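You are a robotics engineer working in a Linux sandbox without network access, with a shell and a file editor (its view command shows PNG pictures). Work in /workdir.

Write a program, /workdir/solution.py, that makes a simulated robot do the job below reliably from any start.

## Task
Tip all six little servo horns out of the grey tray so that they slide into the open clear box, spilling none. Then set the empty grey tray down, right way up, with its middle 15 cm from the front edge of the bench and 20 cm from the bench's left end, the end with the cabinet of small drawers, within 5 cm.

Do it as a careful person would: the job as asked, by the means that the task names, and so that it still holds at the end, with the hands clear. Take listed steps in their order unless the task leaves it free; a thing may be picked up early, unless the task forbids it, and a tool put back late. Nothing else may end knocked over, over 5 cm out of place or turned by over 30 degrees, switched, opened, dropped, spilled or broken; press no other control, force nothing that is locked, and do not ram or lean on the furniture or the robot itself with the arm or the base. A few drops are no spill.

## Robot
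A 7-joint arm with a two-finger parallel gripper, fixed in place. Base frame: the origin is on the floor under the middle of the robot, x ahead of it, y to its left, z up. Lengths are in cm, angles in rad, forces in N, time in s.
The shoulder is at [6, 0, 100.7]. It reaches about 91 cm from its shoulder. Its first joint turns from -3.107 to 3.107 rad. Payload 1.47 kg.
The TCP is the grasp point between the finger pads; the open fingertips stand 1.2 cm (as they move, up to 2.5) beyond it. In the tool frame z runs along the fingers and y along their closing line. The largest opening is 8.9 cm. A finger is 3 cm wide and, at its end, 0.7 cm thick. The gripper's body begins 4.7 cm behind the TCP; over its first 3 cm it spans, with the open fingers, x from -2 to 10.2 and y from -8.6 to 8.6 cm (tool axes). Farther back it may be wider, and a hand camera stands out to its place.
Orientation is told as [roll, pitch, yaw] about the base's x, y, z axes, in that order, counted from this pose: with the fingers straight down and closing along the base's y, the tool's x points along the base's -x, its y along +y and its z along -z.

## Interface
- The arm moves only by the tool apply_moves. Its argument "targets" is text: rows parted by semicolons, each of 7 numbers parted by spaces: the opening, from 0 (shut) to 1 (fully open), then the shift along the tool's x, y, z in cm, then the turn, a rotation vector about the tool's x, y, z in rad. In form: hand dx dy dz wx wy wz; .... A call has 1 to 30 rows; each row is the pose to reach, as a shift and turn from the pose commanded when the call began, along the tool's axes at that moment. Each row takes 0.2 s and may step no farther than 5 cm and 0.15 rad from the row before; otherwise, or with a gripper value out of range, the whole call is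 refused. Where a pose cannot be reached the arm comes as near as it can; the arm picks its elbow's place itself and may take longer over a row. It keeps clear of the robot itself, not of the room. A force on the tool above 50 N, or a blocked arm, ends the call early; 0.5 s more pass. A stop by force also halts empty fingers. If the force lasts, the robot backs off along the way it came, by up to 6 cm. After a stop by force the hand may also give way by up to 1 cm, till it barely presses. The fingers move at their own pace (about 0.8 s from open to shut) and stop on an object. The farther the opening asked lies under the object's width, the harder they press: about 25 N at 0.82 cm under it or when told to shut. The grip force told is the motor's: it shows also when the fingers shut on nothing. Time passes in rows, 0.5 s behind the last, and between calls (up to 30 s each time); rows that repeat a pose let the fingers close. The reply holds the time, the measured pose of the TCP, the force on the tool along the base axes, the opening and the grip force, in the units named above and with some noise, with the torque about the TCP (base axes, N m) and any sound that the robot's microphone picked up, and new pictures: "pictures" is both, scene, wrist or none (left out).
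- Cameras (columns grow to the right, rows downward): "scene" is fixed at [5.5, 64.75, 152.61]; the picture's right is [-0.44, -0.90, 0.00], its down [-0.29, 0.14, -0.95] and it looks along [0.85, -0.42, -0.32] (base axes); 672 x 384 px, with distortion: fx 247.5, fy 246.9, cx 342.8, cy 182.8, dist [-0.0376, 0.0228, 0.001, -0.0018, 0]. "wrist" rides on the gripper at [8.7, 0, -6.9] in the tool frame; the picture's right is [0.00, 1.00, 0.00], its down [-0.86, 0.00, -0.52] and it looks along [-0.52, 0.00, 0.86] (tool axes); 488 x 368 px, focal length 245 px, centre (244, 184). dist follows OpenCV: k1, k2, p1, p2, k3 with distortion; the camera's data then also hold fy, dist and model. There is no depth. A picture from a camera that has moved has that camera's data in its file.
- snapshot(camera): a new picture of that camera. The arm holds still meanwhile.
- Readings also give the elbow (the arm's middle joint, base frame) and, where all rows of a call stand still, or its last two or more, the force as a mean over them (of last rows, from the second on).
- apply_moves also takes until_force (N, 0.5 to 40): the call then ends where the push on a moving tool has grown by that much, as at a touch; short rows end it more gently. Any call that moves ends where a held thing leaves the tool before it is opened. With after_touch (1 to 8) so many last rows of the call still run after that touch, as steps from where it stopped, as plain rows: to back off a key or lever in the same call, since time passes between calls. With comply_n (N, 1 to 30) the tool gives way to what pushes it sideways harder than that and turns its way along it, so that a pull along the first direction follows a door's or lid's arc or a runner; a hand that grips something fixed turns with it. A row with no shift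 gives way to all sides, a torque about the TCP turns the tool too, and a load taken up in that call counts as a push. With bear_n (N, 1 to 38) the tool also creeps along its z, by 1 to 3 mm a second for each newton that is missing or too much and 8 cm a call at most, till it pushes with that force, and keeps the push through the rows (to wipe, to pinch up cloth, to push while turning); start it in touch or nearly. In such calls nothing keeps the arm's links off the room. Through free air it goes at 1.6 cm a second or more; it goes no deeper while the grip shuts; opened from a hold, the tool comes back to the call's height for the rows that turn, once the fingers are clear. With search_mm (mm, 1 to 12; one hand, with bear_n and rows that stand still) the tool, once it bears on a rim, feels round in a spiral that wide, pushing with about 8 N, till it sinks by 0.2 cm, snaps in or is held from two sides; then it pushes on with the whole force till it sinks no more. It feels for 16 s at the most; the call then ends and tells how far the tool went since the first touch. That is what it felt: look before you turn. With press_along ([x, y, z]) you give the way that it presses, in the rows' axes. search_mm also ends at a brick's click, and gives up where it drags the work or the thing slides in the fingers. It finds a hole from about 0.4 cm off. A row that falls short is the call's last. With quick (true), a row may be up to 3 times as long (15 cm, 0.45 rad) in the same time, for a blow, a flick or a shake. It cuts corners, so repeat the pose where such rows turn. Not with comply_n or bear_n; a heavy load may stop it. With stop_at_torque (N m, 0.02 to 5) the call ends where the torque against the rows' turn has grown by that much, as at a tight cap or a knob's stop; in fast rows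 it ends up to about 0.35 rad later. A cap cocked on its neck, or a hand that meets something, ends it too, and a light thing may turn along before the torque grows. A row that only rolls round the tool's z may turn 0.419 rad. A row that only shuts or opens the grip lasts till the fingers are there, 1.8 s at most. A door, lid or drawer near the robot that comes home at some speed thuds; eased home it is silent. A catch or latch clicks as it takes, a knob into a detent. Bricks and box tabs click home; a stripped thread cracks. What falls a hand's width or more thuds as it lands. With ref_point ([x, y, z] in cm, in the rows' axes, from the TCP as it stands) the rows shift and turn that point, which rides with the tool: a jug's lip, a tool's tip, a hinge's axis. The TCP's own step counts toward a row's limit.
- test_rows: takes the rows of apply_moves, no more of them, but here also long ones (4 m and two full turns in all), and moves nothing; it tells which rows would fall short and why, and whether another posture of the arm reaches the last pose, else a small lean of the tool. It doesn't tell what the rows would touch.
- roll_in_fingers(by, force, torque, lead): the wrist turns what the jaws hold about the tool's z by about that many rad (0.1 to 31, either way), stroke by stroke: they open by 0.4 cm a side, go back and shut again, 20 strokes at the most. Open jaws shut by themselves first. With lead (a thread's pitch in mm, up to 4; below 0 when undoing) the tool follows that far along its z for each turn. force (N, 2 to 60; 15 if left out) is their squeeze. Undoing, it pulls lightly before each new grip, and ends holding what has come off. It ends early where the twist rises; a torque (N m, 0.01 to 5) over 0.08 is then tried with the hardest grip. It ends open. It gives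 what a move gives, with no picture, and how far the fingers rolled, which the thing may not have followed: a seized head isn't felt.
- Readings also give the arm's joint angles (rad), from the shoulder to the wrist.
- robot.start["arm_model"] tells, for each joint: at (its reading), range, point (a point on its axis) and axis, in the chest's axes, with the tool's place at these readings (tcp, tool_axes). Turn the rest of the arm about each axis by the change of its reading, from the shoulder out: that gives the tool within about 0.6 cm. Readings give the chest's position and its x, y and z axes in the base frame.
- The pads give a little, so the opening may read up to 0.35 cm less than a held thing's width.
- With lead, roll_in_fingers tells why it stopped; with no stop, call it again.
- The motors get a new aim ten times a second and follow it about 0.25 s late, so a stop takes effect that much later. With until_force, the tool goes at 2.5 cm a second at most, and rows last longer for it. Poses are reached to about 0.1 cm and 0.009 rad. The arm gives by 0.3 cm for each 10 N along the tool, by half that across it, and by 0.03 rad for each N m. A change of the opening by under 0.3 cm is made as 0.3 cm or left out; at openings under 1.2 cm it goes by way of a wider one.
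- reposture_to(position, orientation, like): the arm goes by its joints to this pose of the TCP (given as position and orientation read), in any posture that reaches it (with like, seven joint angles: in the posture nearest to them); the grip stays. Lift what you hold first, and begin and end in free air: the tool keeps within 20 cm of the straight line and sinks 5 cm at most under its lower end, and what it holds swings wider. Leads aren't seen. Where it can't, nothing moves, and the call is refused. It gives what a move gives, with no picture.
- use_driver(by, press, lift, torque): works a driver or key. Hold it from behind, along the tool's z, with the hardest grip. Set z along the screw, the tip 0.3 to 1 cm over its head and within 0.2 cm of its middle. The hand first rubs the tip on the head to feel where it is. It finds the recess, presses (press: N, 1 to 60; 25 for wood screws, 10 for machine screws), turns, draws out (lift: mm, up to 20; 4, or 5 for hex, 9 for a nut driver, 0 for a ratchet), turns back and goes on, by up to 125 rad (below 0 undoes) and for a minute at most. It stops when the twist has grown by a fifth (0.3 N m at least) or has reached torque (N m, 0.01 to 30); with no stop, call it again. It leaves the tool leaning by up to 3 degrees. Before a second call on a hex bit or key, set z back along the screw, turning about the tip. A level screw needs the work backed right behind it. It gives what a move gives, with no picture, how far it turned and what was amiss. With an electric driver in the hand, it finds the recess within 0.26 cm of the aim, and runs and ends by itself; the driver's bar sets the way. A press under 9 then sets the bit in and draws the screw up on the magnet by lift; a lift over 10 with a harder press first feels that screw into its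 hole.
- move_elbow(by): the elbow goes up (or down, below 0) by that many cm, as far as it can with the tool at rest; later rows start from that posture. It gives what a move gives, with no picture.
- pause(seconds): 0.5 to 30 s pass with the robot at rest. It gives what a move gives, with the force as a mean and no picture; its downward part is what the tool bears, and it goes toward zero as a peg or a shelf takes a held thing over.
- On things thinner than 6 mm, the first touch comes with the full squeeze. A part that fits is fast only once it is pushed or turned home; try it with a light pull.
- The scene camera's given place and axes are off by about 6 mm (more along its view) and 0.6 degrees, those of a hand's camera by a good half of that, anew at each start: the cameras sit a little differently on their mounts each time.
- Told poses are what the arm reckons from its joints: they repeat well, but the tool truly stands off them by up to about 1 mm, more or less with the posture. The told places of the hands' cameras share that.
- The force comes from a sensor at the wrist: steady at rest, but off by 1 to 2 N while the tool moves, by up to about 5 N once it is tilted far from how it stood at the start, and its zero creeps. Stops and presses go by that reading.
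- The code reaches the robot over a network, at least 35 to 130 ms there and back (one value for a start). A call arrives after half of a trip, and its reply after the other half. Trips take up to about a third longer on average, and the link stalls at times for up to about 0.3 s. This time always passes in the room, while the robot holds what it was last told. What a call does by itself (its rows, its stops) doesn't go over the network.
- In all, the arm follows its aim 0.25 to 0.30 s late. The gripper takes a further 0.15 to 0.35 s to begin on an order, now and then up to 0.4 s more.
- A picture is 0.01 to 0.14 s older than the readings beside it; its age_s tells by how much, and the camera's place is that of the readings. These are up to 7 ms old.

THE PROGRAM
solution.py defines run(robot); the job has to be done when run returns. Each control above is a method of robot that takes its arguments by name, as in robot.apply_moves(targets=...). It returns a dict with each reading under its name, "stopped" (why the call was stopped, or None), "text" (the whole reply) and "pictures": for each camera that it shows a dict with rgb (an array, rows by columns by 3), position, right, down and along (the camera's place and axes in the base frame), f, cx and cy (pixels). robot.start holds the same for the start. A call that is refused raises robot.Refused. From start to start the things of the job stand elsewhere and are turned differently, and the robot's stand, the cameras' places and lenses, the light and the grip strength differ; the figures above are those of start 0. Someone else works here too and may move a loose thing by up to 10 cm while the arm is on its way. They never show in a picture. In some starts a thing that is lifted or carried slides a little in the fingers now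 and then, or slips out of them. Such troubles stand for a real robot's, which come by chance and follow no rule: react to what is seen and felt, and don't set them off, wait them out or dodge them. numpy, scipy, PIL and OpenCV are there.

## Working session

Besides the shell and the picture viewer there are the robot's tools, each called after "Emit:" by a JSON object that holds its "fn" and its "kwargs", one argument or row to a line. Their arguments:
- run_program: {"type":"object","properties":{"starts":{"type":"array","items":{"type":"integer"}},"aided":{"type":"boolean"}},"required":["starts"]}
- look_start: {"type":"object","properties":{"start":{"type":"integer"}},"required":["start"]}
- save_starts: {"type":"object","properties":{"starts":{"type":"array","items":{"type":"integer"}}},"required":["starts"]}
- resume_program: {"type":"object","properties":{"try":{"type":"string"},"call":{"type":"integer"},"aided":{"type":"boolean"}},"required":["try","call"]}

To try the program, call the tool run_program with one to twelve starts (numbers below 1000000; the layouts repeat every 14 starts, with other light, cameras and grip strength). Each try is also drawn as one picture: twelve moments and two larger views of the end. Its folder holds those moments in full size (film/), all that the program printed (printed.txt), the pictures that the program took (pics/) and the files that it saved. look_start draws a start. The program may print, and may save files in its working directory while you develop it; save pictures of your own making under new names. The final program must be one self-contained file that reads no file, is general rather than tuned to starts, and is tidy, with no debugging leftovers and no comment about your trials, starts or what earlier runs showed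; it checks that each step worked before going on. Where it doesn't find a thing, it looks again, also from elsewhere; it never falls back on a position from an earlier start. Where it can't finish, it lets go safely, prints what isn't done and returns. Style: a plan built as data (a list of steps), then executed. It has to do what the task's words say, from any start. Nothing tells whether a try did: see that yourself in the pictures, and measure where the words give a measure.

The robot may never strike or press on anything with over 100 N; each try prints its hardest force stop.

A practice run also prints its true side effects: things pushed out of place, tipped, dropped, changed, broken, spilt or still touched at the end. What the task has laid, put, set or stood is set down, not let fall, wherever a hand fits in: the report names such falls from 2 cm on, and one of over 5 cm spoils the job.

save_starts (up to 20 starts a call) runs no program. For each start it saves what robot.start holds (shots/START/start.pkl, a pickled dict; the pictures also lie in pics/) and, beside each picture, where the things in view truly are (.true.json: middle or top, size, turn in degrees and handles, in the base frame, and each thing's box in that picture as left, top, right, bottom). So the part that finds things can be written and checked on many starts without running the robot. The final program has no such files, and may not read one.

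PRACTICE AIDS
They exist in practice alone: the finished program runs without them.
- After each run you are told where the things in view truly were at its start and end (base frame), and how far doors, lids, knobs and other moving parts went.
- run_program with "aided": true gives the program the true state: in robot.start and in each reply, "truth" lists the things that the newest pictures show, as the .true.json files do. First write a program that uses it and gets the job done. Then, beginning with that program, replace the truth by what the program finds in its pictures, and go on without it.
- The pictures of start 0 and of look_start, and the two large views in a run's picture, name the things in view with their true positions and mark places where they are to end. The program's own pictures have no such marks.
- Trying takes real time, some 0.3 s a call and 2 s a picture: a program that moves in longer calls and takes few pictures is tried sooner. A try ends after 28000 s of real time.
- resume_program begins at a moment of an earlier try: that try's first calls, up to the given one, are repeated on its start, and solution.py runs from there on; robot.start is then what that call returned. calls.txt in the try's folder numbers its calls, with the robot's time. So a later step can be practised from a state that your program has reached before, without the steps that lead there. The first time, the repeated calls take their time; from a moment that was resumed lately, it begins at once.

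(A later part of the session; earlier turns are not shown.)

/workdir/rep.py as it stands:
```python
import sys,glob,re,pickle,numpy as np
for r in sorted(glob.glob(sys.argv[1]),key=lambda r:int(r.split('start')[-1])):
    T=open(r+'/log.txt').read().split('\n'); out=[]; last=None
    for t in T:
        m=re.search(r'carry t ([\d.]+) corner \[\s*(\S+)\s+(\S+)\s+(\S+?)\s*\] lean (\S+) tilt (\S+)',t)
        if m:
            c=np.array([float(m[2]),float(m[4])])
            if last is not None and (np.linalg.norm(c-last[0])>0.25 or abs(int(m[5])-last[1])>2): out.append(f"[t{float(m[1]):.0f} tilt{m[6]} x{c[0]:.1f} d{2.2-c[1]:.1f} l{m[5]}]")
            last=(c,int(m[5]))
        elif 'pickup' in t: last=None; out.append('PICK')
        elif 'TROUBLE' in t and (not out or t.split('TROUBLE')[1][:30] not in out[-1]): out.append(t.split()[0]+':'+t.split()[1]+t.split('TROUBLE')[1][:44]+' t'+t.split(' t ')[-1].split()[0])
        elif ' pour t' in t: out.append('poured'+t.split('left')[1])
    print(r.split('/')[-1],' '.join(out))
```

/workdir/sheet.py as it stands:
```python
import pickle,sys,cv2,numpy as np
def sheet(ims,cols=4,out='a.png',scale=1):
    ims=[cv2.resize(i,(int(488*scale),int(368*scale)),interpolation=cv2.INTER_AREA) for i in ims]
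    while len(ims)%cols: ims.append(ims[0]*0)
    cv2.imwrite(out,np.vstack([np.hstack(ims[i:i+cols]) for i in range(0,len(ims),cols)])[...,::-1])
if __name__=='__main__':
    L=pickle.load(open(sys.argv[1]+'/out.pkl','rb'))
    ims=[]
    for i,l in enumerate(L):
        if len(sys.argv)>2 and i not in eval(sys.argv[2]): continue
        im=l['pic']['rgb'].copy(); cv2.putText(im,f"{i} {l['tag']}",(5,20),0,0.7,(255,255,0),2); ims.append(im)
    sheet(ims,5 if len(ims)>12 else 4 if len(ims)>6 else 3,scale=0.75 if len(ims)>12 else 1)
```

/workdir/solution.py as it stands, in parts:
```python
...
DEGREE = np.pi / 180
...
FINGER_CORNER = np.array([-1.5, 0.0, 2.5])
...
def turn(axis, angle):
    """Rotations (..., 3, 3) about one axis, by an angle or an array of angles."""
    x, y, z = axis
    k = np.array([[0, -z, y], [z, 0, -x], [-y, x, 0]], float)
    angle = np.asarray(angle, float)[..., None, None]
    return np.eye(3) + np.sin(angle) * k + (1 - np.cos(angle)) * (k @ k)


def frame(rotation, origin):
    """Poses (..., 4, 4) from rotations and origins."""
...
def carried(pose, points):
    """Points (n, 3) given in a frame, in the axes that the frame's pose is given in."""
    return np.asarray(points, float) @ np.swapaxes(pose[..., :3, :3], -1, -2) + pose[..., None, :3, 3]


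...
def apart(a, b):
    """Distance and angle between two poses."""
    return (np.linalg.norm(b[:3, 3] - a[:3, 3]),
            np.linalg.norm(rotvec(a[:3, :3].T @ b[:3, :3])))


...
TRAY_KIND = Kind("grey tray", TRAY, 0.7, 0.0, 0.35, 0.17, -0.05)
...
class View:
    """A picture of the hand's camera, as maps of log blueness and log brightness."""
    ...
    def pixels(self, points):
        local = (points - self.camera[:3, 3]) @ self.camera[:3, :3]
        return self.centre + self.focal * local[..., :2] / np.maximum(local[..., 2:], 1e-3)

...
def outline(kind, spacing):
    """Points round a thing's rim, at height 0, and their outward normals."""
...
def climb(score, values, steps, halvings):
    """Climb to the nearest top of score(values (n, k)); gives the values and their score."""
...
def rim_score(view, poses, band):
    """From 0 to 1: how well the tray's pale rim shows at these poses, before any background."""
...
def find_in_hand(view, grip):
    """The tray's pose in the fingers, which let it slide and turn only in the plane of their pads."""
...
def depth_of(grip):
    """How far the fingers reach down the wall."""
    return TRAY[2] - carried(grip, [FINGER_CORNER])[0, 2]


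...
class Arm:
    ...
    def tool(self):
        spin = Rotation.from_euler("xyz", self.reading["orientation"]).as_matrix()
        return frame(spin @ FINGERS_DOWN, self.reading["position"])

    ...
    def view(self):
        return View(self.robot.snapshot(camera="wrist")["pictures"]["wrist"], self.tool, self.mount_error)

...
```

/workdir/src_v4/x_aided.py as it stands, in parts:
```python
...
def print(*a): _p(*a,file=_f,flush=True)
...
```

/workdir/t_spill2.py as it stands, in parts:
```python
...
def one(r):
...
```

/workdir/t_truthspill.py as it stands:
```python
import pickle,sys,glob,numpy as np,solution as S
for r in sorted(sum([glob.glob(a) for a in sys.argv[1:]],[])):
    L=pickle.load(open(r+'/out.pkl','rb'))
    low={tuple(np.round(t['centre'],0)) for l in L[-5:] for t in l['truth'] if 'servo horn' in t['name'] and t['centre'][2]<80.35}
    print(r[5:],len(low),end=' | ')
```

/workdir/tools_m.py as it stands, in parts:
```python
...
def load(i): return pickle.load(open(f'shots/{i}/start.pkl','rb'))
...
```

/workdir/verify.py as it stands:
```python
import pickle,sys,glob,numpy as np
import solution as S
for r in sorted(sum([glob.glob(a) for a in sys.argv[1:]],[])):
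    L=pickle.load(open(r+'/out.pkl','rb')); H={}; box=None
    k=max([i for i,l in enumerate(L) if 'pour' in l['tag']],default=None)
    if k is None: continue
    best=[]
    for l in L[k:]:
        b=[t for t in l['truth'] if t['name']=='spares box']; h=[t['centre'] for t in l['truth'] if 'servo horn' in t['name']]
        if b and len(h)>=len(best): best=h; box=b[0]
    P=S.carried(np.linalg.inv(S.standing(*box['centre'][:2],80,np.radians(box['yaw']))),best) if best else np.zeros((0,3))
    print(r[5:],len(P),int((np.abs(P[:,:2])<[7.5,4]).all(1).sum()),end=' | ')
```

Emit:
{"fn": "run_program", "kwargs": {
  "starts": [58,80,81,82,83,84,85,86,87,88,89,94],
  "aided": true
}}

```text
start 58: the program ran to its end; ended at 92 s after 60 calls; force stops 0; side effects: none; picture: runs/018_start58/film.png
truly, at the start (base frame, cm): horn tray middle [67.1, 2.2, 81.1], turned 2.0 degrees; spares box middle [70.6, -15.3, 83.0], turned 119.0 degrees; workbench front strip top [67.5, -55.0, 80.0], turned -90.0 degrees
truly, at the end (base frame, cm): horn tray middle [70.7, 14.8, 81.1], turned -56.0 degrees; spares box middle [70.6, -15.3, 83.0], turned 119.0 degrees; workbench front strip top [67.5, -55.0, 80.0], turned -90.0 degrees; battery pack middle [85.8, 0.8, 80.7], turned -104.0 degrees; battery pack middle [89.4, 9.0, 80.7], turned -81.0 degrees; battery pack middle [88.5, -5.0, 82.9], turned -80.0 degrees; parts scale middle [94.0, 22.5, 80.9], turned -90.0 degrees; battery charger middle [102.0, 1.0, 82.5], turned -90.0 degrees
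truly, parts that move: parts scale tare button slides from 0 (shut) to 2 (open) mm: -0 at the start, -0 to -0 on the way, -0 at the end; pulse knob turns from 0 (shut) to 270 (open) degrees: 67.5 at the start, 67.5 to 67.5 on the way, 67.5 at the end; store button slides from 0 (shut) to 2 (open) mm: -0 at the start, -0 to -0 on the way, -0 at the end; charge button slides from 0 (shut) to 2 (open) mm: -0 at the start, -0 to -0 on the way, -0 at the end; centre button slides from 0 (shut) to 2 (open) mm: -0 at the start, -0 to -0 on the way, -0 at the end; tester power switch turns from 0 (shut) to 24 (open) degrees: -0 at the start, -0 to -0 on the way, -0 at the end; sweep button slides from 0 (shut) to 2 (open) mm: -0 at the start, -0 to -0 on the way, -0 at the end
Done: the tray stands empty in its place; horns show in the box and none beside it.

start 80: the program ran to its end; ended at 104 s after 59 calls; force stops 0; side effects: none; picture: runs/018_start80/film.png
truly, at the start (base frame, cm): horn tray middle [66.6, 4.0, 81.1], turned -108.0 degrees; spares box middle [67.0, -14.7, 83.0], turned 85.0 degrees; workbench front strip top [62.5, -50.0, 80.0], turned -90.0 degrees
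truly, at the end (base frame, cm): horn tray middle [65.1, 19.8, 81.1], turned -96.0 degrees; spares box middle [67.0, -14.7, 83.0], turned 85.0 degrees; workbench front strip top [62.5, -50.0, 80.0], turned -90.0 degrees; parts scale tare button middle [80.4, 22.0, 81.9], slid to -0.0 (shut 0.0, open 0.2); battery pack middle [84.4, 13.9, 80.7], turned -81.0 degrees; parts scale middle [89.0, 27.5, 80.9], turned -90.0 degrees; battery charger middle [97.0, 6.0, 82.5], turned -90.0 degrees
truly, parts that move: parts scale tare button slides from 0 (shut) to 2 (open) mm: -0 at the start, -0 to -0 on the way, -0 at the end; pulse knob turns from 0 (shut) to 270 (open) degrees: 67.5 at the start, 67.5 to 67.5 on the way, 67.5 at the end; sweep button slides from 0 (shut) to 2 (open) mm: -0 at the start, -0 to -0 on the way, -0 at the end; store button slides from 0 (shut) to 2 (open) mm: -0 at the start, -0 to -0 on the way, -0 at the end; tester power switch turns from 0 (shut) to 24 (open) degrees: -0 at the start, -0 to -0 on the way, -0 at the end; charge button slides from 0 (shut) to 2 (open) mm: -0 at the start, -0 to -0 on the way, -0 at the end
Done: the tray stands empty in its place; horns show in the box and none beside it.

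start 81: the program ran to its end; ended at 128 s after 81 calls; force stops 0; side effects: none; picture: runs/018_start81/film.png
truly, at the start (base frame, cm): horn tray middle [67.6, -10.6, 81.1], turned -171.0 degrees; spares box middle [60.6, -34.4, 83.0], turned -9.0 degrees; double servo horn middle [67.2, -8.4, 80.6], turned -126.0 degrees; cross servo horn middle [62.7, -9.2, 80.6], turned -101.0 degrees; double servo horn middle [68.0, -12.8, 80.6], turned -51.0 degrees; cross servo horn middle [63.4, -13.5, 80.6], turned -26.0 degrees; workbench front strip top [62.5, -60.0, 80.0], turned -90.0 degrees
truly, at the end (base frame, cm): horn tray middle [66.2, 9.1, 81.1], turned 91.0 degrees; spares box middle [60.6, -34.4, 83.0], turned -9.0 degrees; workbench front strip top [62.5, -60.0, 80.0], turned -90.0 degrees; battery pack middle [84.4, 3.9, 80.7], turned -81.0 degrees; parts scale middle [89.0, 17.5, 80.9], turned -90.0 degrees; battery charger middle [97.0, -4.0, 82.5], turned -90.0 degrees; servo holder middle [83.5, -24.0, 80.8], turned -90.0 degrees
truly, parts that move: parts scale tare button slides from 0 (shut) to 2 (open) mm: -0 at the start, -0 to -0 on the way, -0 at the end; sweep button slides from 0 (shut) to 2 (open) mm: -0 at the start, -0 to -0 on the way, -0 at the end; centre button slides from 0 (shut) to 2 (open) mm: -0 at the start, -0 to -0 on the way, -0 at the end; pulse knob turns from 0 (shut) to 270 (open) degrees: 67.5 at the start, 67.5 to 67.5 on the way, 67.5 at the end; tester power switch turns from 0 (shut) to 24 (open) degrees: -0 at the start, -0 to -0 on the way, -0 at the end
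Could not set the tray down in its place: stopped in row 15: the held thing left the tool; the commanded pose is now the measured one.
Done: the tray stands empty in its place; horns show in the box and none beside it.

start 82: the program ran to its end; ended at 102 s after 60 calls; force stops 0; side effects: none; picture: runs/018_start82/film.png
truly, at the start (base frame, cm): horn tray middle [54.5, 16.2, 81.1], turned -99.0 degrees; spares box middle [61.8, -3.5, 83.0], turned 97.0 degrees; double servo horn middle [52.3, 16.5, 80.6], turned -54.0 degrees; cross servo horn middle [51.6, 12.0, 80.6], turned -29.0 degrees; double servo horn middle [56.7, 15.9, 80.6], turned 21.0 degrees; cross servo horn middle [56.0, 11.3, 80.6], turned 46.0 degrees; workbench front strip top [62.5, -50.0, 80.0], turned -90.0 degrees
truly, at the end (base frame, cm): horn tray middle [65.7, 19.6, 81.1], turned -106.0 degrees; spares box middle [61.8, -3.5, 83.0], turned 97.0 degrees; single servo horn middle [61.3, -3.7, 80.6], turned 37.0 degrees; double servo horn middle [59.3, -1.6, 80.6], turned -88.0 degrees; cross servo horn middle [62.2, -5.5, 80.6], turned -76.0 degrees; single servo horn middle [61.4, -4.3, 80.6], turned 66.0 degrees; double servo horn middle [59.9, -3.4, 80.6], turned 36.0 degrees; cross servo horn middle [61.5, -2.0, 80.7], turned -51.0 degrees; workbench front strip top [62.5, -50.0, 80.0], turned -90.0 degrees; battery pack middle [80.8, 5.8, 80.7], turned -104.0 degrees; battery pack middle [84.4, 13.9, 80.7], turned -81.0 degrees; parts scale middle [89.0, 27.5, 80.9], turned -90.0 degrees; battery charger middle [97.0, 6.0, 82.5], turned -90.0 degrees
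truly, parts that move: parts scale tare button slides from 0 (shut) to 2 (open) mm: -0 at the start, -0 to -0 on the way, -0 at the end
Done: the tray stands empty in its place; horns show in the box and none beside it.

start 83: the program ran to its end; ended at 92 s after 59 calls; force stops 0; side effects: none; picture: runs/018_start83/film.png
truly, at the start (base frame, cm): horn tray middle [66.8, 1.2, 81.1], turned -50.0 degrees; spares box middle [67.3, -23.6, 83.0], turned 14.0 degrees; cross servo horn middle [71.5, -0.9, 80.6], turned 95.0 degrees; workbench front strip top [62.5, -55.0, 80.0], turned -90.0 degrees
truly, at the end (base frame, cm): horn tray middle [65.7, 14.7, 81.1], turned -67.0 degrees; spares box middle [67.3, -23.6, 83.0], turned 14.0 degrees; workbench front strip top [62.5, -55.0, 80.0], turned -90.0 degrees; battery pack middle [80.8, 0.8, 80.7], turned -104.0 degrees; battery pack middle [84.4, 9.0, 80.7], turned -81.0 degrees; battery pack middle [83.5, -5.0, 82.9], turned -80.0 degrees; parts scale middle [89.0, 22.5, 80.9], turned -90.0 degrees; battery charger middle [97.0, 1.0, 82.5], turned -90.0 degrees
truly, parts that move: parts scale tare button slides from 0 (shut) to 2 (open) mm: -0 at the start, -0 to -0 on the way, -0 at the end; pulse knob turns from 0 (shut) to 270 (open) degrees: 67.5 at the start, 67.5 to 67.5 on the way, 67.5 at the end; charge button slides from 0 (shut) to 2 (open) mm: -0 at the start, -0 to -0 on the way, -0 at the end; store button slides from 0 (shut) to 2 (open) mm: -0 at the start, -0 to -0 on the way, -0 at the end; centre button slides from 0 (shut) to 2 (open) mm: -0 at the start, -0 to -0 on the way, -0 at the end; sweep button slides from 0 (shut) to 2 (open) mm: -0 at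 the start, -0 to -0 on the way, -0 at the end; tester power switch turns from 0 (shut) to 24 (open) degrees: -0 at the start, -0 to -0 on the way, -0 at the end
Done: the tray stands empty in its place; horns show in the box and none beside it.

start 84: the program ran to its end; ended at 99 s after 59 calls; force stops 0; side effects: none; picture: runs/018_start84/film.png
truly, at the start (base frame, cm): horn tray middle [58.9, -7.1, 81.1], turned -93.0 degrees; spares box middle [59.1, -26.9, 83.0], turned -152.0 degrees; cross servo horn middle [56.4, -11.6, 80.6], turned -23.0 degrees; cross servo horn middle [60.8, -11.8, 80.6], turned 52.0 degrees; workbench front strip top [57.5, -55.0, 80.0], turned -90.0 degrees
truly, at the end (base frame, cm): horn tray middle [60.4, 14.4, 81.1], turned -72.0 degrees; spares box middle [59.1, -26.9, 83.0], turned -152.0 degrees; workbench front strip top [57.5, -55.0, 80.0], turned -90.0 degrees; battery pack middle [75.8, 0.8, 80.7], turned -104.0 degrees; battery pack middle [79.4, 8.9, 80.7], turned -81.0 degrees; battery pack middle [78.5, -5.0, 82.9], turned -80.0 degrees; parts scale middle [84.0, 22.5, 80.9], turned -90.0 degrees; battery charger middle [92.0, 1.0, 82.5], turned -90.0 degrees
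truly, parts that move: parts scale tare button slides from 0 (shut) to 2 (open) mm: -0 at the start, -0 to -0 on the way, -0 at the end; store button slides from 0 (shut) to 2 (open) mm: -0 at the start, -0 to -0 on the way, -0 at the end; charge button slides from 0 (shut) to 2 (open) mm: -0 at the start, -0 to -0 on the way, -0 at the end; pulse knob turns from 0 (shut) to 270 (open) degrees: 67.5 at the start, 67.5 to 67.5 on the way, 67.5 at the end; centre button slides from 0 (shut) to 2 (open) mm: -0 at the start, -0 to -0 on the way, -0 at the end; sweep button slides from 0 (shut) to 2 (open) mm: -0 at the start, -0 to -0 on the way, -0 at the end; tester power switch turns from 0 (shut) to 24 (open) degrees: -0 at the start, -0 to -0 on the way, -0 at the end
Done: the tray stands empty in its place; horns show in the box and none beside it.

start 85: the program ran to its end; ended at 97 s after 60 calls; force stops 0; side effects: none; picture: runs/018_start85/film.png
truly, at the start (base frame, cm): horn tray middle [65.0, -2.0, 81.1], turned 0.0 degrees; spares box middle [57.3, -14.6, 83.0], turned -173.0 degrees; cross servo horn middle [69.6, -4.2, 80.6], turned 70.0 degrees; cross servo horn middle [69.6, 0.2, 80.6], turned 145.0 degrees; workbench front strip top [62.5, -60.0, 80.0], turned -90.0 degrees
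truly, at the end (base frame, cm): horn tray middle [65.9, 9.2, 81.1], turned -78.0 degrees; spares box middle [57.3, -14.6, 83.0], turned -173.0 degrees; single servo horn middle [61.6, -16.8, 80.8], turned 163.0 degrees; double servo horn middle [60.4, -17.2, 80.7], turned 15.0 degrees; cross servo horn middle [60.6, -13.8, 80.6], turned -158.0 degrees; single servo horn middle [60.4, -13.1, 80.5], turned -132.0 degrees; double servo horn middle [58.2, -13.3, 80.6], turned -119.0 degrees; cross servo horn middle [59.5, -16.8, 80.6], turned 29.0 degrees; parts scale tare button middle [80.4, 12.0, 81.9], slid to -0.0 (shut 0.0, open 0.2); battery pack middle [80.8, -4.2, 80.7], turned -104.0 degrees; battery pack middle [84.4, 3.9, 80.7], turned -81.0 degrees; battery pack middle [83.5, -10.0, 82.9], turned -80.0 degrees; parts scale middle [89.0, 17.5, 80.9], turned -90.0 degrees; battery charger middle [97.0, -4.0, 82.5], turned -90.0 degrees; servo holder middle [83.5, -24.0, 80.8], turned -90.0 degrees
truly, parts that move: parts scale tare button slides from 0 (shut) to 2 (open) mm: -0 at the start, -0 to -0 on the way, -0 at the end; store button slides from 0 (shut) to 2 (open) mm: -0 at the start, -0 to -0 on the way, -0 at the end; charge button slides from 0 (shut) to 2 (open) mm: -0 at the start, -0 to -0 on the way, -0 at the end; pulse knob turns from 0 (shut) to 270 (open) degrees: 67.5 at the start, 67.5 to 67.5 on the way, 67.5 at the end
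Done: the tray stands empty in its place; horns show in the box and none beside it.

start 86: the program ran to its end; ended at 91 s after 60 calls; force stops 0; side effects: none; picture: runs/018_start86/film.png
truly, at the start (base frame, cm): horn tray middle [67.1, 2.2, 81.1], turned 2.0 degrees; spares box middle [70.6, -15.3, 83.0], turned 119.0 degrees; cross servo horn middle [71.8, 0.1, 80.6], turned 72.0 degrees; cross servo horn middle [71.6, 4.5, 80.6], turned 147.0 degrees; workbench front strip top [67.5, -55.0, 80.0], turned -90.0 degrees
truly, at the end (base frame, cm): horn tray middle [70.4, 14.3, 81.1], turned -57.0 degrees; spares box middle [70.6, -15.3, 83.0], turned 119.0 degrees; workbench front strip top [67.5, -55.0, 80.0], turned -90.0 degrees; parts scale tare button middle [85.4, 17.0, 81.9], slid to -0.0 (shut 0.0, open 0.2); battery pack middle [85.8, 0.8, 80.7], turned -104.0 degrees; battery pack middle [89.4, 8.9, 80.7], turned -81.0 degrees; battery pack middle [88.5, -5.0, 82.9], turned -80.0 degrees; parts scale middle [94.0, 22.5, 80.9], turned -90.0 degrees; charge button middle [98.4, 3.9, 82.8], slid to -0.0 (shut 0.0, open 0.2); store button middle [98.4, 0.7, 82.8], slid to -0.0 (shut 0.0, open 0.2); battery charger middle [102.0, 1.0, 82.5], turned -90.0 degrees
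truly, parts that move: parts scale tare button slides from 0 (shut) to 2 (open) mm: -0 at the start, -0 to -0 on the way, -0 at the end; charge button slides from 0 (shut) to 2 (open) mm: -0 at the start, -0 to -0 on the way, -0 at the end; store button slides from 0 (shut) to 2 (open) mm: -0 at the start, -0 to -0 on the way, -0 at the end; tester power switch turns from 0 (shut) to 24 (open) degrees: -0 at the start, -0 to -0 on the way, -0 at the end; centre button slides from 0 (shut) to 2 (open) mm: -0 at the start, -0 to -0 on the way, -0 at the end; sweep button slides from 0 (shut) to 2 (open) mm: -0 at the start, -0 to -0 on the way, -0 at the end; pulse knob turns from 0 (shut) to 270 (open) degrees: 67.5 at the start, 67.5 to 67.5 on the way, 67.5 at the end
Done: the tray stands empty in its place; horns show in the box and none beside it.

start 87: the program ran to its end; ended at 99 s after 59 calls; force stops 0; side effects: none; picture: runs/018_start87/film.png
truly, at the start (base frame, cm): horn tray middle [56.9, -2.0, 81.1], turned -54.0 degrees; spares box middle [62.0, -19.9, 83.0], turned -161.0 degrees; double servo horn middle [55.1, -3.3, 80.6], turned -9.0 degrees; cross servo horn middle [57.8, -7.0, 80.6], turned 16.0 degrees; cross servo horn middle [61.4, -4.4, 80.6], turned 91.0 degrees; workbench front strip top [57.5, -55.0, 80.0], turned -90.0 degrees
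truly, at the end (base frame, cm): horn tray middle [60.3, 14.8, 81.1], turned -65.0 degrees; spares box middle [62.0, -19.9, 83.0], turned -161.0 degrees; single servo horn middle [66.2, -17.7, 80.6], turned -21.0 degrees; double servo horn middle [60.1, -22.2, 80.6], turned -135.0 degrees; cross servo horn middle [62.5, -20.4, 80.7], turned -107.0 degrees; single servo horn middle [61.7, -19.5, 80.6], turned 84.0 degrees; double servo horn middle [63.1, -21.2, 80.6], turned -69.0 degrees; cross servo horn middle [61.3, -22.7, 80.6], turned 19.0 degrees; battery pack middle [75.8, 0.8, 80.7], turned -104.0 degrees; battery pack middle [79.4, 8.9, 80.7], turned -81.0 degrees; battery pack middle [78.5, -5.0, 82.9], turned -80.0 degrees; parts scale middle [84.0, 22.5, 80.9], turned -90.0 degrees; battery charger middle [92.0, 1.0, 82.5], turned -90.0 degrees
truly, parts that move: parts scale tare button slides from 0 (shut) to 2 (open) mm: -0 at the start, -0 to -0 on the way, -0 at the end; store button slides from 0 (shut) to 2 (open) mm: -0 at the start, -0 to -0 on the way, -0 at the end; charge button slides from 0 (shut) to 2 (open) mm: -0 at the start, -0 to -0 on the way, -0 at the end; centre button slides from 0 (shut) to 2 (open) mm: -0 at the start, -0 to -0 on the way, -0 at the end; tester power switch turns from 0 (shut) to 24 (open) degrees: -0 at the start, -0 to -0 on the way, -0 at the end; sweep button slides from 0 (shut) to 2 (open) mm: -0 at the start, -0 to -0 on the way, -0 at the end
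Done: the tray stands empty in its place; horns show in the box and none beside it.

start 88: the program ran to its end; ended at 137 s after 82 calls; force stops 0; side effects: none; picture: runs/018_start88/film.png
truly, at the start (base frame, cm): horn tray middle [63.4, -9.1, 81.1], turned -68.0 degrees; spares box middle [67.9, -29.1, 83.0], turned 73.0 degrees; double servo horn middle [61.4, -9.9, 80.6], turned -23.0 degrees; cross servo horn middle [63.1, -14.2, 80.6], turned 2.0 degrees; double servo horn middle [65.4, -8.3, 80.6], turned 52.0 degrees; cross servo horn middle [67.2, -12.5, 80.6], turned 77.0 degrees
truly, at the end (base frame, cm): horn tray middle [65.7, 9.6, 81.1], turned -71.0 degrees; spares box middle [67.9, -29.1, 83.0], turned 73.0 degrees; battery pack middle [80.8, -4.2, 80.7], turned -104.0 degrees; battery pack middle [84.4, 3.9, 80.7], turned -81.0 degrees; parts scale middle [89.0, 17.5, 80.9], turned -90.0 degrees; battery charger middle [97.0, -4.0, 82.5], turned -90.0 degrees
truly, parts that move: parts scale tare button slides from 0 (shut) to 2 (open) mm: -0 at the start, -0 to -0 on the way, -0 at the end; tester power switch turns from 0 (shut) to 24 (open) degrees: -0 at the start, -0 to -0 on the way, -0 at the end; centre button slides from 0 (shut) to 2 (open) mm: -0 at the start, -0 to -0 on the way, -0 at the end; sweep button slides from 0 (shut) to 2 (open) mm: -0 at the start, -0 to -0 on the way, -0 at the end; pulse knob turns from 0 (shut) to 270 (open) degrees: 67.5 at the start, 67.5 to 67.5 on the way, 67.5 at the end; charge button slides from 0 (shut) to 2 (open) mm: -0 at the start, -0 to -0 on the way, -0 at the end; store button slides from 0 (shut) to 2 (open) mm: -0 at the start, -0 to -0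 on the way, -0 at the end
Could not set the tray down in its place: stopped in row 15: the held thing left the tool; the commanded pose is now the measured one.
Not done: a horn lies spilt beside the box.

start 89: the program ran to its end; ended at 159 s after 97 calls; force stops 0; side effects: none; picture: runs/018_start89/film.png
truly, at the start (base frame, cm): horn tray middle [65.0, -11.7, 81.1], turned 21.0 degrees; spares box middle [65.0, -25.0, 83.0], turned 0.0 degrees; workbench front strip top [62.5, -60.0, 80.0], turned -90.0 degrees
truly, at the end (base frame, cm): horn tray middle [64.9, 10.2, 81.1], turned 17.0 degrees; spares box middle [64.8, -24.6, 83.0], turned -5.0 degrees; workbench front strip top [62.5, -60.0, 80.0], turned -90.0 degrees; battery pack middle [80.8, -4.2, 80.7], turned -104.0 degrees; battery pack middle [84.4, 3.9, 80.7], turned -81.0 degrees; battery pack middle [83.5, -10.0, 82.9], turned -80.0 degrees; parts scale middle [89.0, 17.5, 80.9], turned -90.0 degrees; battery charger middle [97.0, -4.0, 82.5], turned -90.0 degrees
truly, parts that move: parts scale tare button slides from 0 (shut) to 2 (open) mm: -0 at the start, -0 to -0 on the way, -0 at the end; centre button slides from 0 (shut) to 2 (open) mm: -0 at the start, -0 to -0 on the way, -0 at the end
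Could not tip the horns into the box: the arm fell short of its aim.
Could not put the tray aside: the arm fell short of its aim.
Could not put the tray aside: the arm fell short of its aim.
Could not take the hand away: the arm fell short of its aim.
Could not pick up the tray: the tray is no longer where it was.
Done: the tray stands empty in its place; horns show in the box and none beside it.

start 94: the program ran to its end; ended at 174 s after 107 calls; force stops 0; side effects: none; picture: runs/018_start94/film.png
truly, at the start (base frame, cm): horn tray middle [66.6, 4.0, 81.1], turned -108.0 degrees; spares box middle [67.0, -14.7, 83.0], turned 85.0 degrees; cross servo horn middle [63.1, 0.3, 80.6], turned -38.0 degrees; cross servo horn middle [67.3, -1.1, 80.6], turned 37.0 degrees; workbench front strip top [62.5, -50.0, 80.0], turned -90.0 degrees
truly, at the end (base frame, cm): horn tray middle [65.7, 20.1, 81.1], turned -112.0 degrees; spares box middle [67.0, -14.7, 83.0], turned 85.0 degrees; workbench front strip top [62.5, -50.0, 80.0], turned -90.0 degrees; battery pack middle [84.4, 13.9, 80.7], turned -81.0 degrees; battery pack middle [80.8, 5.8, 80.7], turned -104.0 degrees; parts scale middle [89.0, 27.5, 80.9], turned -90.0 degrees; battery charger middle [97.0, 6.0, 82.5], turned -90.0 degrees
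truly, parts that move: parts scale tare button slides from 0 (shut) to 2 (open) mm: -0 at the start, -0 to -0 on the way, -0 at the end; pulse knob turns from 0 (shut) to 270 (open) degrees: 67.5 at the start, 67.5 to 67.5 on the way, 67.5 at the end; sweep button slides from 0 (shut) to 2 (open) mm: -0 at the start, -0 to -0 on the way, -0 at the end; store button slides from 0 (shut) to 2 (open) mm: -0 at the start, -0 to -0 on the way, -0 at the end; tester power switch turns from 0 (shut) to 24 (open) degrees: -0 at the start, -0 to -0 on the way, -0 at the end
Could not set the tray down in its place: stopped in row 5: the held thing left the tool; the commanded pose is now the measured one.
Could not set the tray down in its place: stopped in row 8: the held thing left the tool; the commanded pose is now the measured one.
Done: the tray stands empty in its place; horns show in the box and none beside it.
```

```bash
cd /workdir && python3 t_truthspill.py 'runs/018_*'; echo; python3 verify.py 'runs/018_*'; echo; python3 rep.py 'runs/018_*' | cut -c1-300; echo; sed -n 8,40p runs/018_start89/log.txt | cut -c1-210; echo;  sed -n 8,26p runs/018_start88/log.txt | cut -c1-200
```

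```text
018_start58 0 | 018_start80 0 | 018_start81 0 | 018_start82 0 | 018_start83 0 | 018_start84 0 | 018_start85 0 | 018_start86 0 | 018_start87 0 | 018_start88 0 | 018_start89 0 | 018_start94 0 | 
018_start58 6 6 | 018_start80 6 6 | 018_start81 6 6 | 018_start82 6 6 | 018_start83 6 6 | 018_start84 6 6 | 018_start85 6 6 | 018_start86 6 6 | 018_start87 6 6 | 018_start88 6 6 | 018_start89 6 6 | 018_start94 6 6 | 
018_start58 PICK [t58 tilt84 x-0.1 d1.4 l42] [t62 tilt119 x-0.7 d1.5 l38] poured 0 [t72 tilt20 x-0.8 d1.1 l39] [t74 tilt2 x-0.9 d0.4 l41]
018_start80 PICK poured 0
018_start81 PICK [t55 tilt49 x-0.8 d1.1 l34] poured 0 18:carry stopped in row 15: the held thing left the  t71.4 PICK
018_start82 PICK poured 0
018_start83 PICK [t55 tilt49 x0.1 d1.5 l54] [t64 tilt118 x-0.7 d1.4 l49] poured 0
018_start84 PICK [t61 tilt49 x0.4 d1.7 l53] poured 0 [t80 tilt1 x0.3 d1.3 l52]
018_start85 PICK poured 0
018_start86 PICK poured 0
018_start87 PICK poured 0
018_start88 PICK [t65 tilt65 x0.0 d1.7 l44] poured 0 18:carry stopped in row 15: the held thing left the  t81.8 PICK
018_start89 PICK [t59 tilt47 x1.5 d1.4 l23] [t61 tilt63 x1.0 d1.1 l18] [t68 tilt142 x0.1 d0.2 l43] 17:carry the arm fell short of its aim t 72.5 tcp [  t72.5 PICK 23:pick_up the tray is no longer where it was t 104.1  t104.1 PICK
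018_start94 PICK poured 0 19:carry stopped in row 5: the held thing left the t t78.2 PICK 27:carry stopped in row 8: the held thing left the t t117.0 PICK

   pickup (14.01, -159, array([ 1.5, -4.8,  0.5]), 25)
12 carry t 49.9 corner [ 1.53 -4.74  0.57] lean 26 tilt 1 z 81.5 w 0.29 err [-0.1   0.12 -0.04]
12 pick_up t 49.9 ok
13 carry t 53.5 corner [ 1.54 -4.74  0.63] lean 26 tilt 0 z 82.9 w 0.29 err [-0.07  0.11  0.06]
14 carry t 58.6 corner [ 1.46 -4.81  0.79] lean 23 tilt 47 z 94.4 w 0.29 err [-0.03  0.03 -0.01]
14 check_box t 58.6 ok
15 carry t 60.6 corner [ 1.01 -4.81  1.08] lean 18 tilt 63 z 95.0 w 0.29 err [-0.09  0.1  -0.02]
16 carry t 62.9 corner [ 1.07 -4.84  1.26] lean 18 tilt 85 z 95.6 w 0.29 err [ 0.04  0.21 -0.05]
17 carry t 67.6 corner [ 0.14 -4.84  1.97] lean 43 tilt 142 z 95.4 w 0.29 err [0.32 0.82 0.36]
17 carry TROUBLE the arm fell short of its aim t 72.5 tcp [ 62.8  -19.11  99.93] q [-0.58  1.01  0.29  0.46  0.21  2.02  2.03]
17 pour TROUBLE the arm fell short of its aim t 72.5 tcp [ 62.8  -19.11  99.93] q [-0.58  1.01  0.29  0.46  0.21  2.02  2.03]
17 carry TROUBLE the arm fell short of its aim t 73.9 tcp [ 63.23 -17.76  99.71] q [-0.49  1.08  0.28  0.31  0.11  2.08  2.1 ]
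17 put_aside TROUBLE the arm fell short of its aim t 73.9 tcp [ 63.23 -17.76  99.71] q [-0.49  1.08  0.28  0.31  0.11  2.08  2.1 ]
17 carry TROUBLE the arm fell short of its aim t 75.5 tcp [ 63.28 -17.47  99.58] q [-0.5   0.98  0.28  0.5   0.09  2.    2.1 ]
17 put_aside TROUBLE the arm fell short of its aim t 75.5 tcp [ 63.28 -17.47  99.58] q [-0.5   0.98  0.28  0.5   0.09  2.    2.1 ]
17 make_safe TROUBLE the arm fell short of its aim t 88.4 tcp [ 63.25 -17.37 100.  ] q [-0.5   1.02  0.33  0.42  0.05  2.04  2.12]
20 find_near t 95.6 [ 64.91 -24.54  79.9 ] 175.0
21 find_near t 97.5 [ 67.18 -11.68  79.9 ] 17.8
21 find_things t 97.5 horns 0 box True spilt False
   pickup (2.36, 18, array([0. , 4.8, 0.5]), 35)
23 pick_up TROUBLE the tray is no longer where it was t 104.1 tcp [65.6  -7.23 86.07] q [-0.39  0.35  0.29  2.11  0.87  0.2  -1.26]
23 make_safe t 107.4 ok
26 find_near t 113.6 [ 64.89 -24.59  79.9 ] 175.0
27 find_near t 115.8 [65.34 -3.38 79.9 ] 17.8
27 find_things t 115.8 horns 0 box True spilt False
   pickup (2.34, 18, array([ 0. , -4.8,  0.5]), 45)
30 carry t 133.9 corner [-0.03 -4.74  0.39] lean 45 tilt 0 z 81.6 w 0.29 err [ 0.14 -0.01  0.12]
30 pick_up t 133.9 ok
31 carry t 138.4 corner [-0.04 -4.75  0.37] lean 45 tilt 0 z 83.0 w 0.29 err [ 0.11 -0.02  0.05]
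32 carry t 141.1 corner [-0.03 -4.71  0.39] lean 45 tilt 0 z 82.9 w 0.29 err [ 0.16 -0.02  0.09]
33 carry t 142.3 corner [ 0.03 -4.78  0.43] lean 45 tilt 0 z 81.2 w 0.29 err [ 0.13 -0.01  0.07]
33 set_down t 148.8 ok
33 put_in_place t 148.8 ok

   pickup (12.5, -68, array([0.5, 4.8, 0.5]), 45)
12 carry t 53.2 corner [0.55 4.83 0.24] lean 46 tilt 1 z 81.7 w 0.28 err [-0.04  0.03  0.22]
12 pick_up t 53.2 ok
13 carry t 56.6 corner [0.53 4.8  0.22] lean 46 tilt 1 z 83.2 w 0.28 err [0.06 0.09 0.28]
14 carry t 63.4 corner [0.46 4.8  0.31] lean 46 tilt 50 z 94.8 w 0.28 err [-0.1  -0.19  0.13]
14 check_box t 63.4 ok
15 carry t 65.3 corner [0.03 4.83 0.49] lean 44 tilt 65 z 95.2 w 0.28 err [-0.21 -0.08  0.1 ]
16 carry t 67.7 corner [0.13 4.8  0.36] lean 44 tilt 85 z 95.9 w 0.28 err [-0.38  0.07  0.17]
17 carry t 72.2 corner [0.17 4.83 0.44] lean 42 tilt 121 z 95.5 w 0.28 err [-0.31  0.08 -0.01]
18 carry t 77.4 corner [0.04 4.8  0.53] lean 43 tilt 51 z 94.7 w 0.28 err [-0.06 -0.16  0.19]
18 pour t 77.4 left 0
18 carry TROUBLE stopped in row 15: the held thing left the tool; the commanded pose is now the measured one t 81.8 tcp [73.58 -2.69 95.98] q [ 0.1   0.58 -0.01  1.35 -0.5   1.06  1.77]
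18 put_in_place TROUBLE stopped in row 15: the held thing left the tool; the commanded pose is now the measured one t 81.8 tcp [73.58 -2.69 95.98] q [ 0.1   0.58 -0.01  1.35 -0.5   1.06  1.77]
18 make_safe t 85.3 ok
21 find_near t 91.2 [ 67.9  -29.14  80.07] 73.1
22 find_near t 93.3 [69.73 -1.52 80.07] 108.3
22 find_things t 93.3 horns 0 box True spilt True
   pickup (2.34, -72, array([0. , 4.8, 0.5]), 45)
25 carry t 112.1 corner [-0.09  4.81  0.28] lean 46 tilt 0 z 81.7 w 0.28 err [-0.02  0.1   0.29]
```

```bash
cd /workdir && python3 sheet.py runs/018_start88 "[12,16,17,18,19,20,21]" && cp a.png b.png && python3 sheet.py runs/018_start89 "range(12,20)"
```

```text
(no output)
```

View /workdir/b.png

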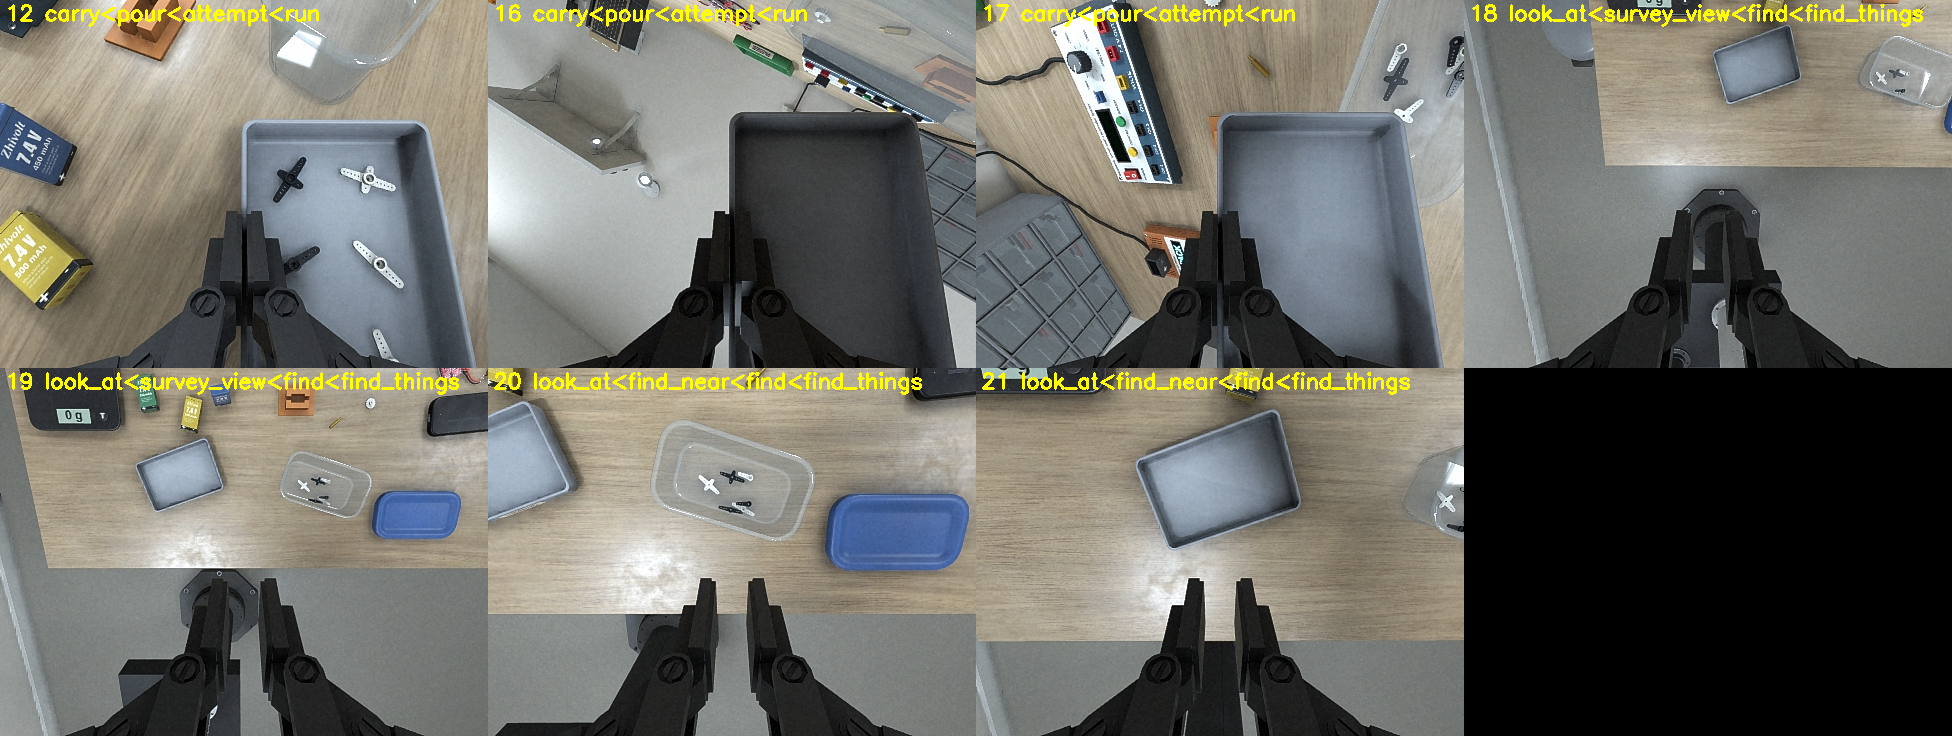

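View /workdir/a.png

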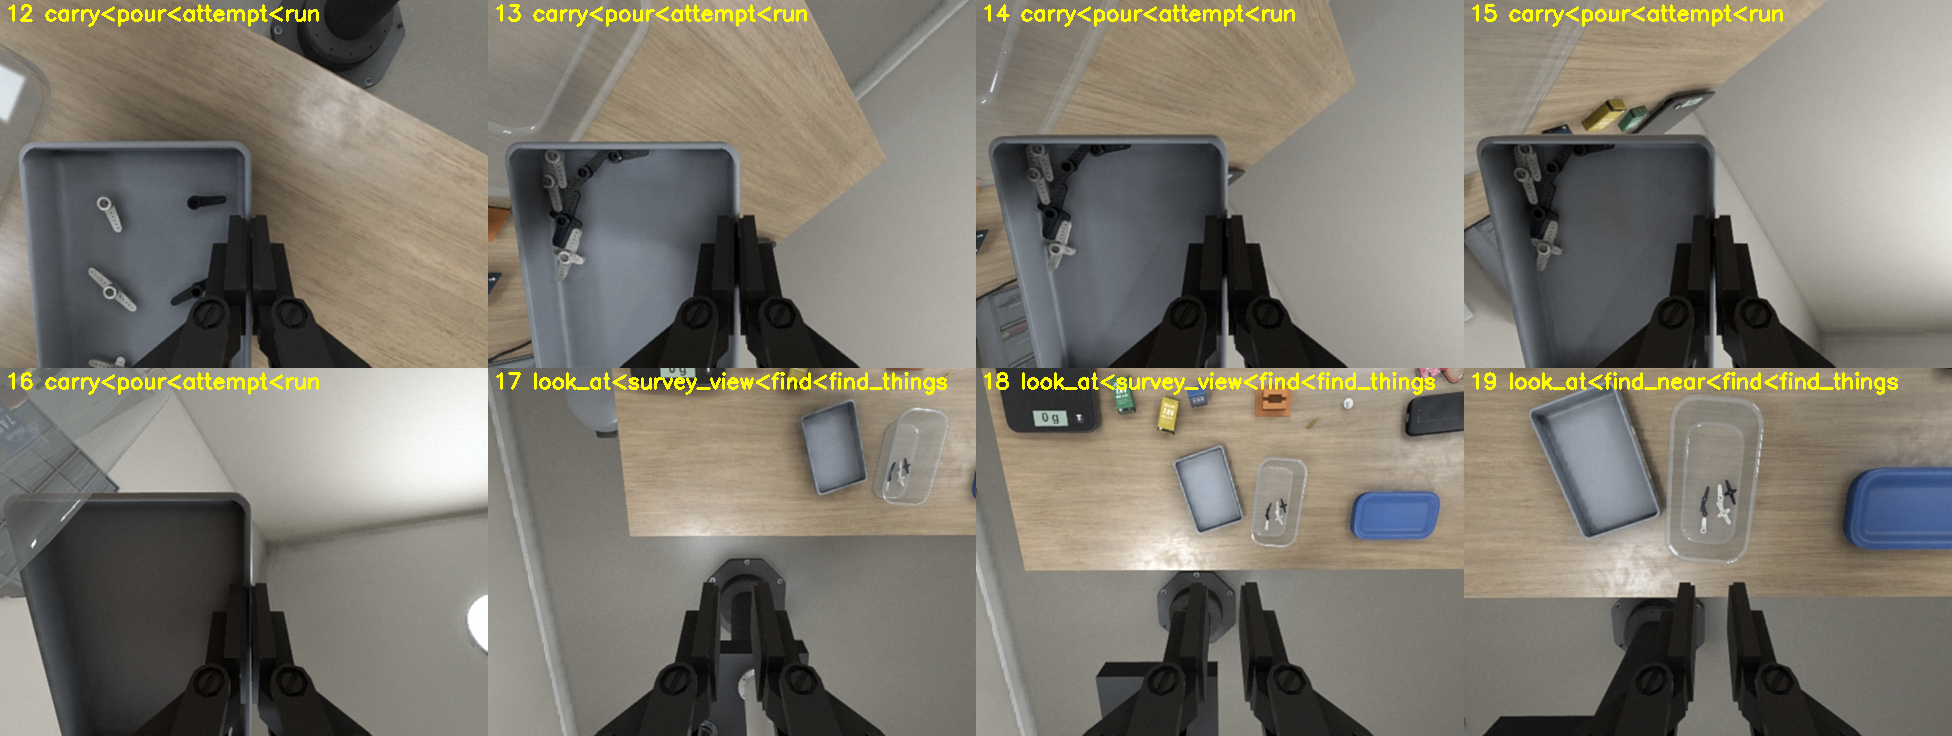

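```bash
cd /workdir && cat > t_spill4.py <<'P'
import sys,glob,pickle,re,time,numpy as np
import solution as S
from solution import *
np.set_printoptions(precision=1,suppress=True,linewidth=190)
_hm=S.horn_mask
def hm(view,points,wanted,white):
    m=_hm(view,points,wanted,white); parts,n=ndimage.label(m)
    print('   ',[(points[parts==k].mean(0)[:2].round(1).tolist(),int((parts==k).sum()),view.pixels(points[parts==k].mean(0)).round().tolist()) for k in range(1,n+1)]); return m
S.horn_mask=hm
import t_spill2
print(t_spill2.one(sys.argv[1]))
P
OMP_NUM_THREADS=1 python3 t_spill4.py runs/018_start88; cat runs/018_start89/calls.txt | sed -n 36,60p | cut -c1-150
```

```text
    []
    []
    []
    []
    []
    []
    []
    [([82.3, -38.0], 33, [368.0, 38.0])]
    []
    []
    []
    []
018_start88 .X.
36 60.8 s snapshot
37 62.9 s apply_moves
38 63.1 s snapshot
39 67.6 s apply_moves
40 67.8 s snapshot
41 72.5 s apply_moves
42 73.9 s apply_moves
43 75.5 s apply_moves
44 82.2 s apply_moves
45 85.1 s apply_moves
46 86.6 s apply_moves
47 88.4 s apply_moves
48 91.5 s reposture_to
49 91.6 s snapshot
50 93.4 s reposture_to
51 93.5 s snapshot
52 95.6 s reposture_to
53 95.7 s snapshot
54 97.5 s reposture_to
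55 97.7 s snapshot
56 102.4 s reposture_to
57 102.5 s snapshot
58 104.1 s apply_moves
59 104.2 s snapshot
60 105.3 s apply_moves
```

```bash
cd /workdir && cat > t_inhand.py <<'P'
import sys,glob,pickle,re,time,numpy as np
import solution as S
from solution import *
from multiprocessing import Pool
np.set_printoptions(precision=2,suppress=True,linewidth=190)
def collect():
    out=[]
    for r in sorted(glob.glob('runs/00[6-9]_*')+glob.glob('runs/01[0-9]_*')):
        try: L=pickle.load(open(r+'/out.pkl','rb'))
        except Exception: continue
        seq=[]
        for i,l in enumerate(L):
            if l['tag'].startswith('carry') and l['first_grip'] is not None and l['reading']['width']>0.1:
                t=[t for t in l['truth'] if t['name']=='horn tray']
                if seq and (seq[-1]['i']!=i-1): out.append(seq); seq=[]
                seq.append(dict(r=r[5:],i=i,pic=l['pic'],tool=l['tool'],mount=l['mount'],fg=l['first_grip'],true=t[0] if t else None))
        if seq: out.append(seq)
    return out
if __name__=='__main__':
    D=collect(); pickle.dump(D,open('inhand.pkl','wb')); print(len(D),sum(map(len,D)),D[0][3]['true'])
P
python3 t_inhand.py; ls -la inhand.pkl
cat > t_inhand2.py <<'P'
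import sys,pickle,time,numpy as np
import solution as S
from solution import *
from multiprocessing import Pool
np.set_printoptions(precision=2,suppress=True,linewidth=190)
D=pickle.load(open('inhand.pkl','rb'))
def one(k):
    out=[]; last=D[k][0]['fg']
    for d in D[k]:
        v=View(d['pic'],d['tool'],d['mount'])
        s=find_in_hand(v,d['fg'],last) if len(sys.argv)>1 else find_in_hand(v,d['fg'])
        g=np.linalg.inv(s.pose)@v.tool
        e=np.linalg.norm(carried(s.pose,[[0,0,1.1]])[0]-d['true']['centre']) if d['true'] else np.nan
        jump=apart(last,g); out.append((d['r'],d['i'],e,s.score,depth_of(g),jump[1]/DEGREE,np.linalg.norm(carried(g,[FINGER_CORNER])-carried(last,[FINGER_CORNER]))))
        if s.score>0.5: last=g
    return out
if __name__=='__main__':
    t=time.time()
    with Pool(2) as p: R=sum(p.map(one,range(len(D))),[])
    pickle.dump(R,open('inhand_res%d.pkl'%len(sys.argv),'wb'))
    E=np.array([r[2:] for r in R]); print(time.time()-t,len(R)); print(np.nanpercentile(E,[1,5,50,95,99],axis=0))
    for r in R:
        if r[2]>0.55 or r[3]<0.6 or r[5]>9: print(r[0],r[1],np.array(r[2:]))
P
OMP_NUM_THREADS=1 timeout 560 python3 t_inhand2.py
```

```text
109 960 {'name': 'horn tray', 'centre': [56.7, -43.2, 93.5], 'size': [15.0, 10.0, 2.2], 'yaw': -154.0, 'tilt': 30, 'foot_top_z': [88.1, 99.0]}
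-rw-r--r-- 1 agent agent 517988914 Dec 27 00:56 inhand.pkl
121.92134833335876 960
[[0.04 0.74 0.25 0.   0.01]
 [0.07 0.77 0.95 0.   0.03]
 [0.18 0.88 1.69 0.29 0.08]
 [0.39 0.94 1.95 1.57 0.49]
 [0.47 0.95 2.07 3.77 1.33]]
010_start35 12 [ 1.91  0.75 -0.44  0.25  2.38]
013_start41 12 [ 1.58  0.82 -0.03  0.29  1.65]
016_start58 13 [ 9.77  0.24  0.81 30.02  2.45]
018_start89 16 [ 0.95  0.59  0.23 25.28  1.16]
```

```bash
cd /workdir && cat > t_inhand3.py <<'P'
import sys,pickle,time,numpy as np,cv2
import solution as S
from solution import *
from sheet import sheet
np.set_printoptions(precision=2,suppress=True,linewidth=190)
D=pickle.load(open('inhand.pkl','rb')); ims=[]
R=pickle.load(open('inhand_res1.pkl','rb')); print(sorted(round(r[3],2) for r in R)[:14])
for seq in D:
    for k,d in enumerate(seq):
        if (d['r'],d['i']) in (('010_start35',12),('013_start41',12),('018_start89',16)):
            p=seq[k-1]; v=View(p['pic'],p['tool'],p['mount']); last=np.linalg.inv(find_in_hand(v,p['fg']).pose)@v.tool
            v=View(d['pic'],d['tool'],d['mount']); bad=find_in_hand(v,d['fg'])
            pinch=carried(last,[FINGER_CORNER])[0]+Z; ex=v.tool@np.linalg.inv(last)
            def poses(values):
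                spin=turn(Y,values[...,3]); return ex@frame(spin,pinch+values[...,:3]-spin@pinch)
            g,s1=climb(lambda x:rim_score(v,poses(x),0.2),np.zeros(4),[.1,.1,.1,.02],0)
            g,s=climb(lambda x:rim_score(v,poses(x),0.12),g,[.06,.06,.06,.01],1)
            print(d['r'],'bad',round(bad.score,2),'seeded',round(s1,2),round(s,2),g,'err',carried(poses(g),[[0,0,1.1]])[0]-d['true']['centre'])
            im=d['pic']['rgb'].copy(); rim=outline(TRAY_KIND,0.4)[0]+2.2*Z
            for P,c in((bad.pose,(255,0,0)),(poses(g),(0,255,0))):
                for q in v.pixels(carried(P,rim)): cv2.circle(im,tuple(int(x) for x in np.clip(q,-999,999)),1,c,-1)
            ims.append(im)
sheet(ims,3,scale=1.2)
P
OMP_NUM_THREADS=1 python3 t_inhand3.py
```

```text
[np.float64(0.24), np.float64(0.59), np.float64(0.7), np.float64(0.72), np.float64(0.72), np.float64(0.72), np.float64(0.73), np.float64(0.73), np.float64(0.74), np.float64(0.74), np.float64(0.74), np.float64(0.74), np.float64(0.75), np.float64(0.75)]
010_start35 bad 0.75 seeded 0.48 0.4 [-0.23  0.06 -0.59  0.09] err [-0.09  0.2  -0.06]
013_start41 bad 0.82 seeded 0.6 0.52 [ 0.09 -0.16 -0.24  0.15] err [-0.03 -0.23 -0.06]
018_start89 bad 0.59 seeded 0.69 0.7 [ 0.41  0.    0.19 -0.03] err [0.04 0.21 0.07]
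```

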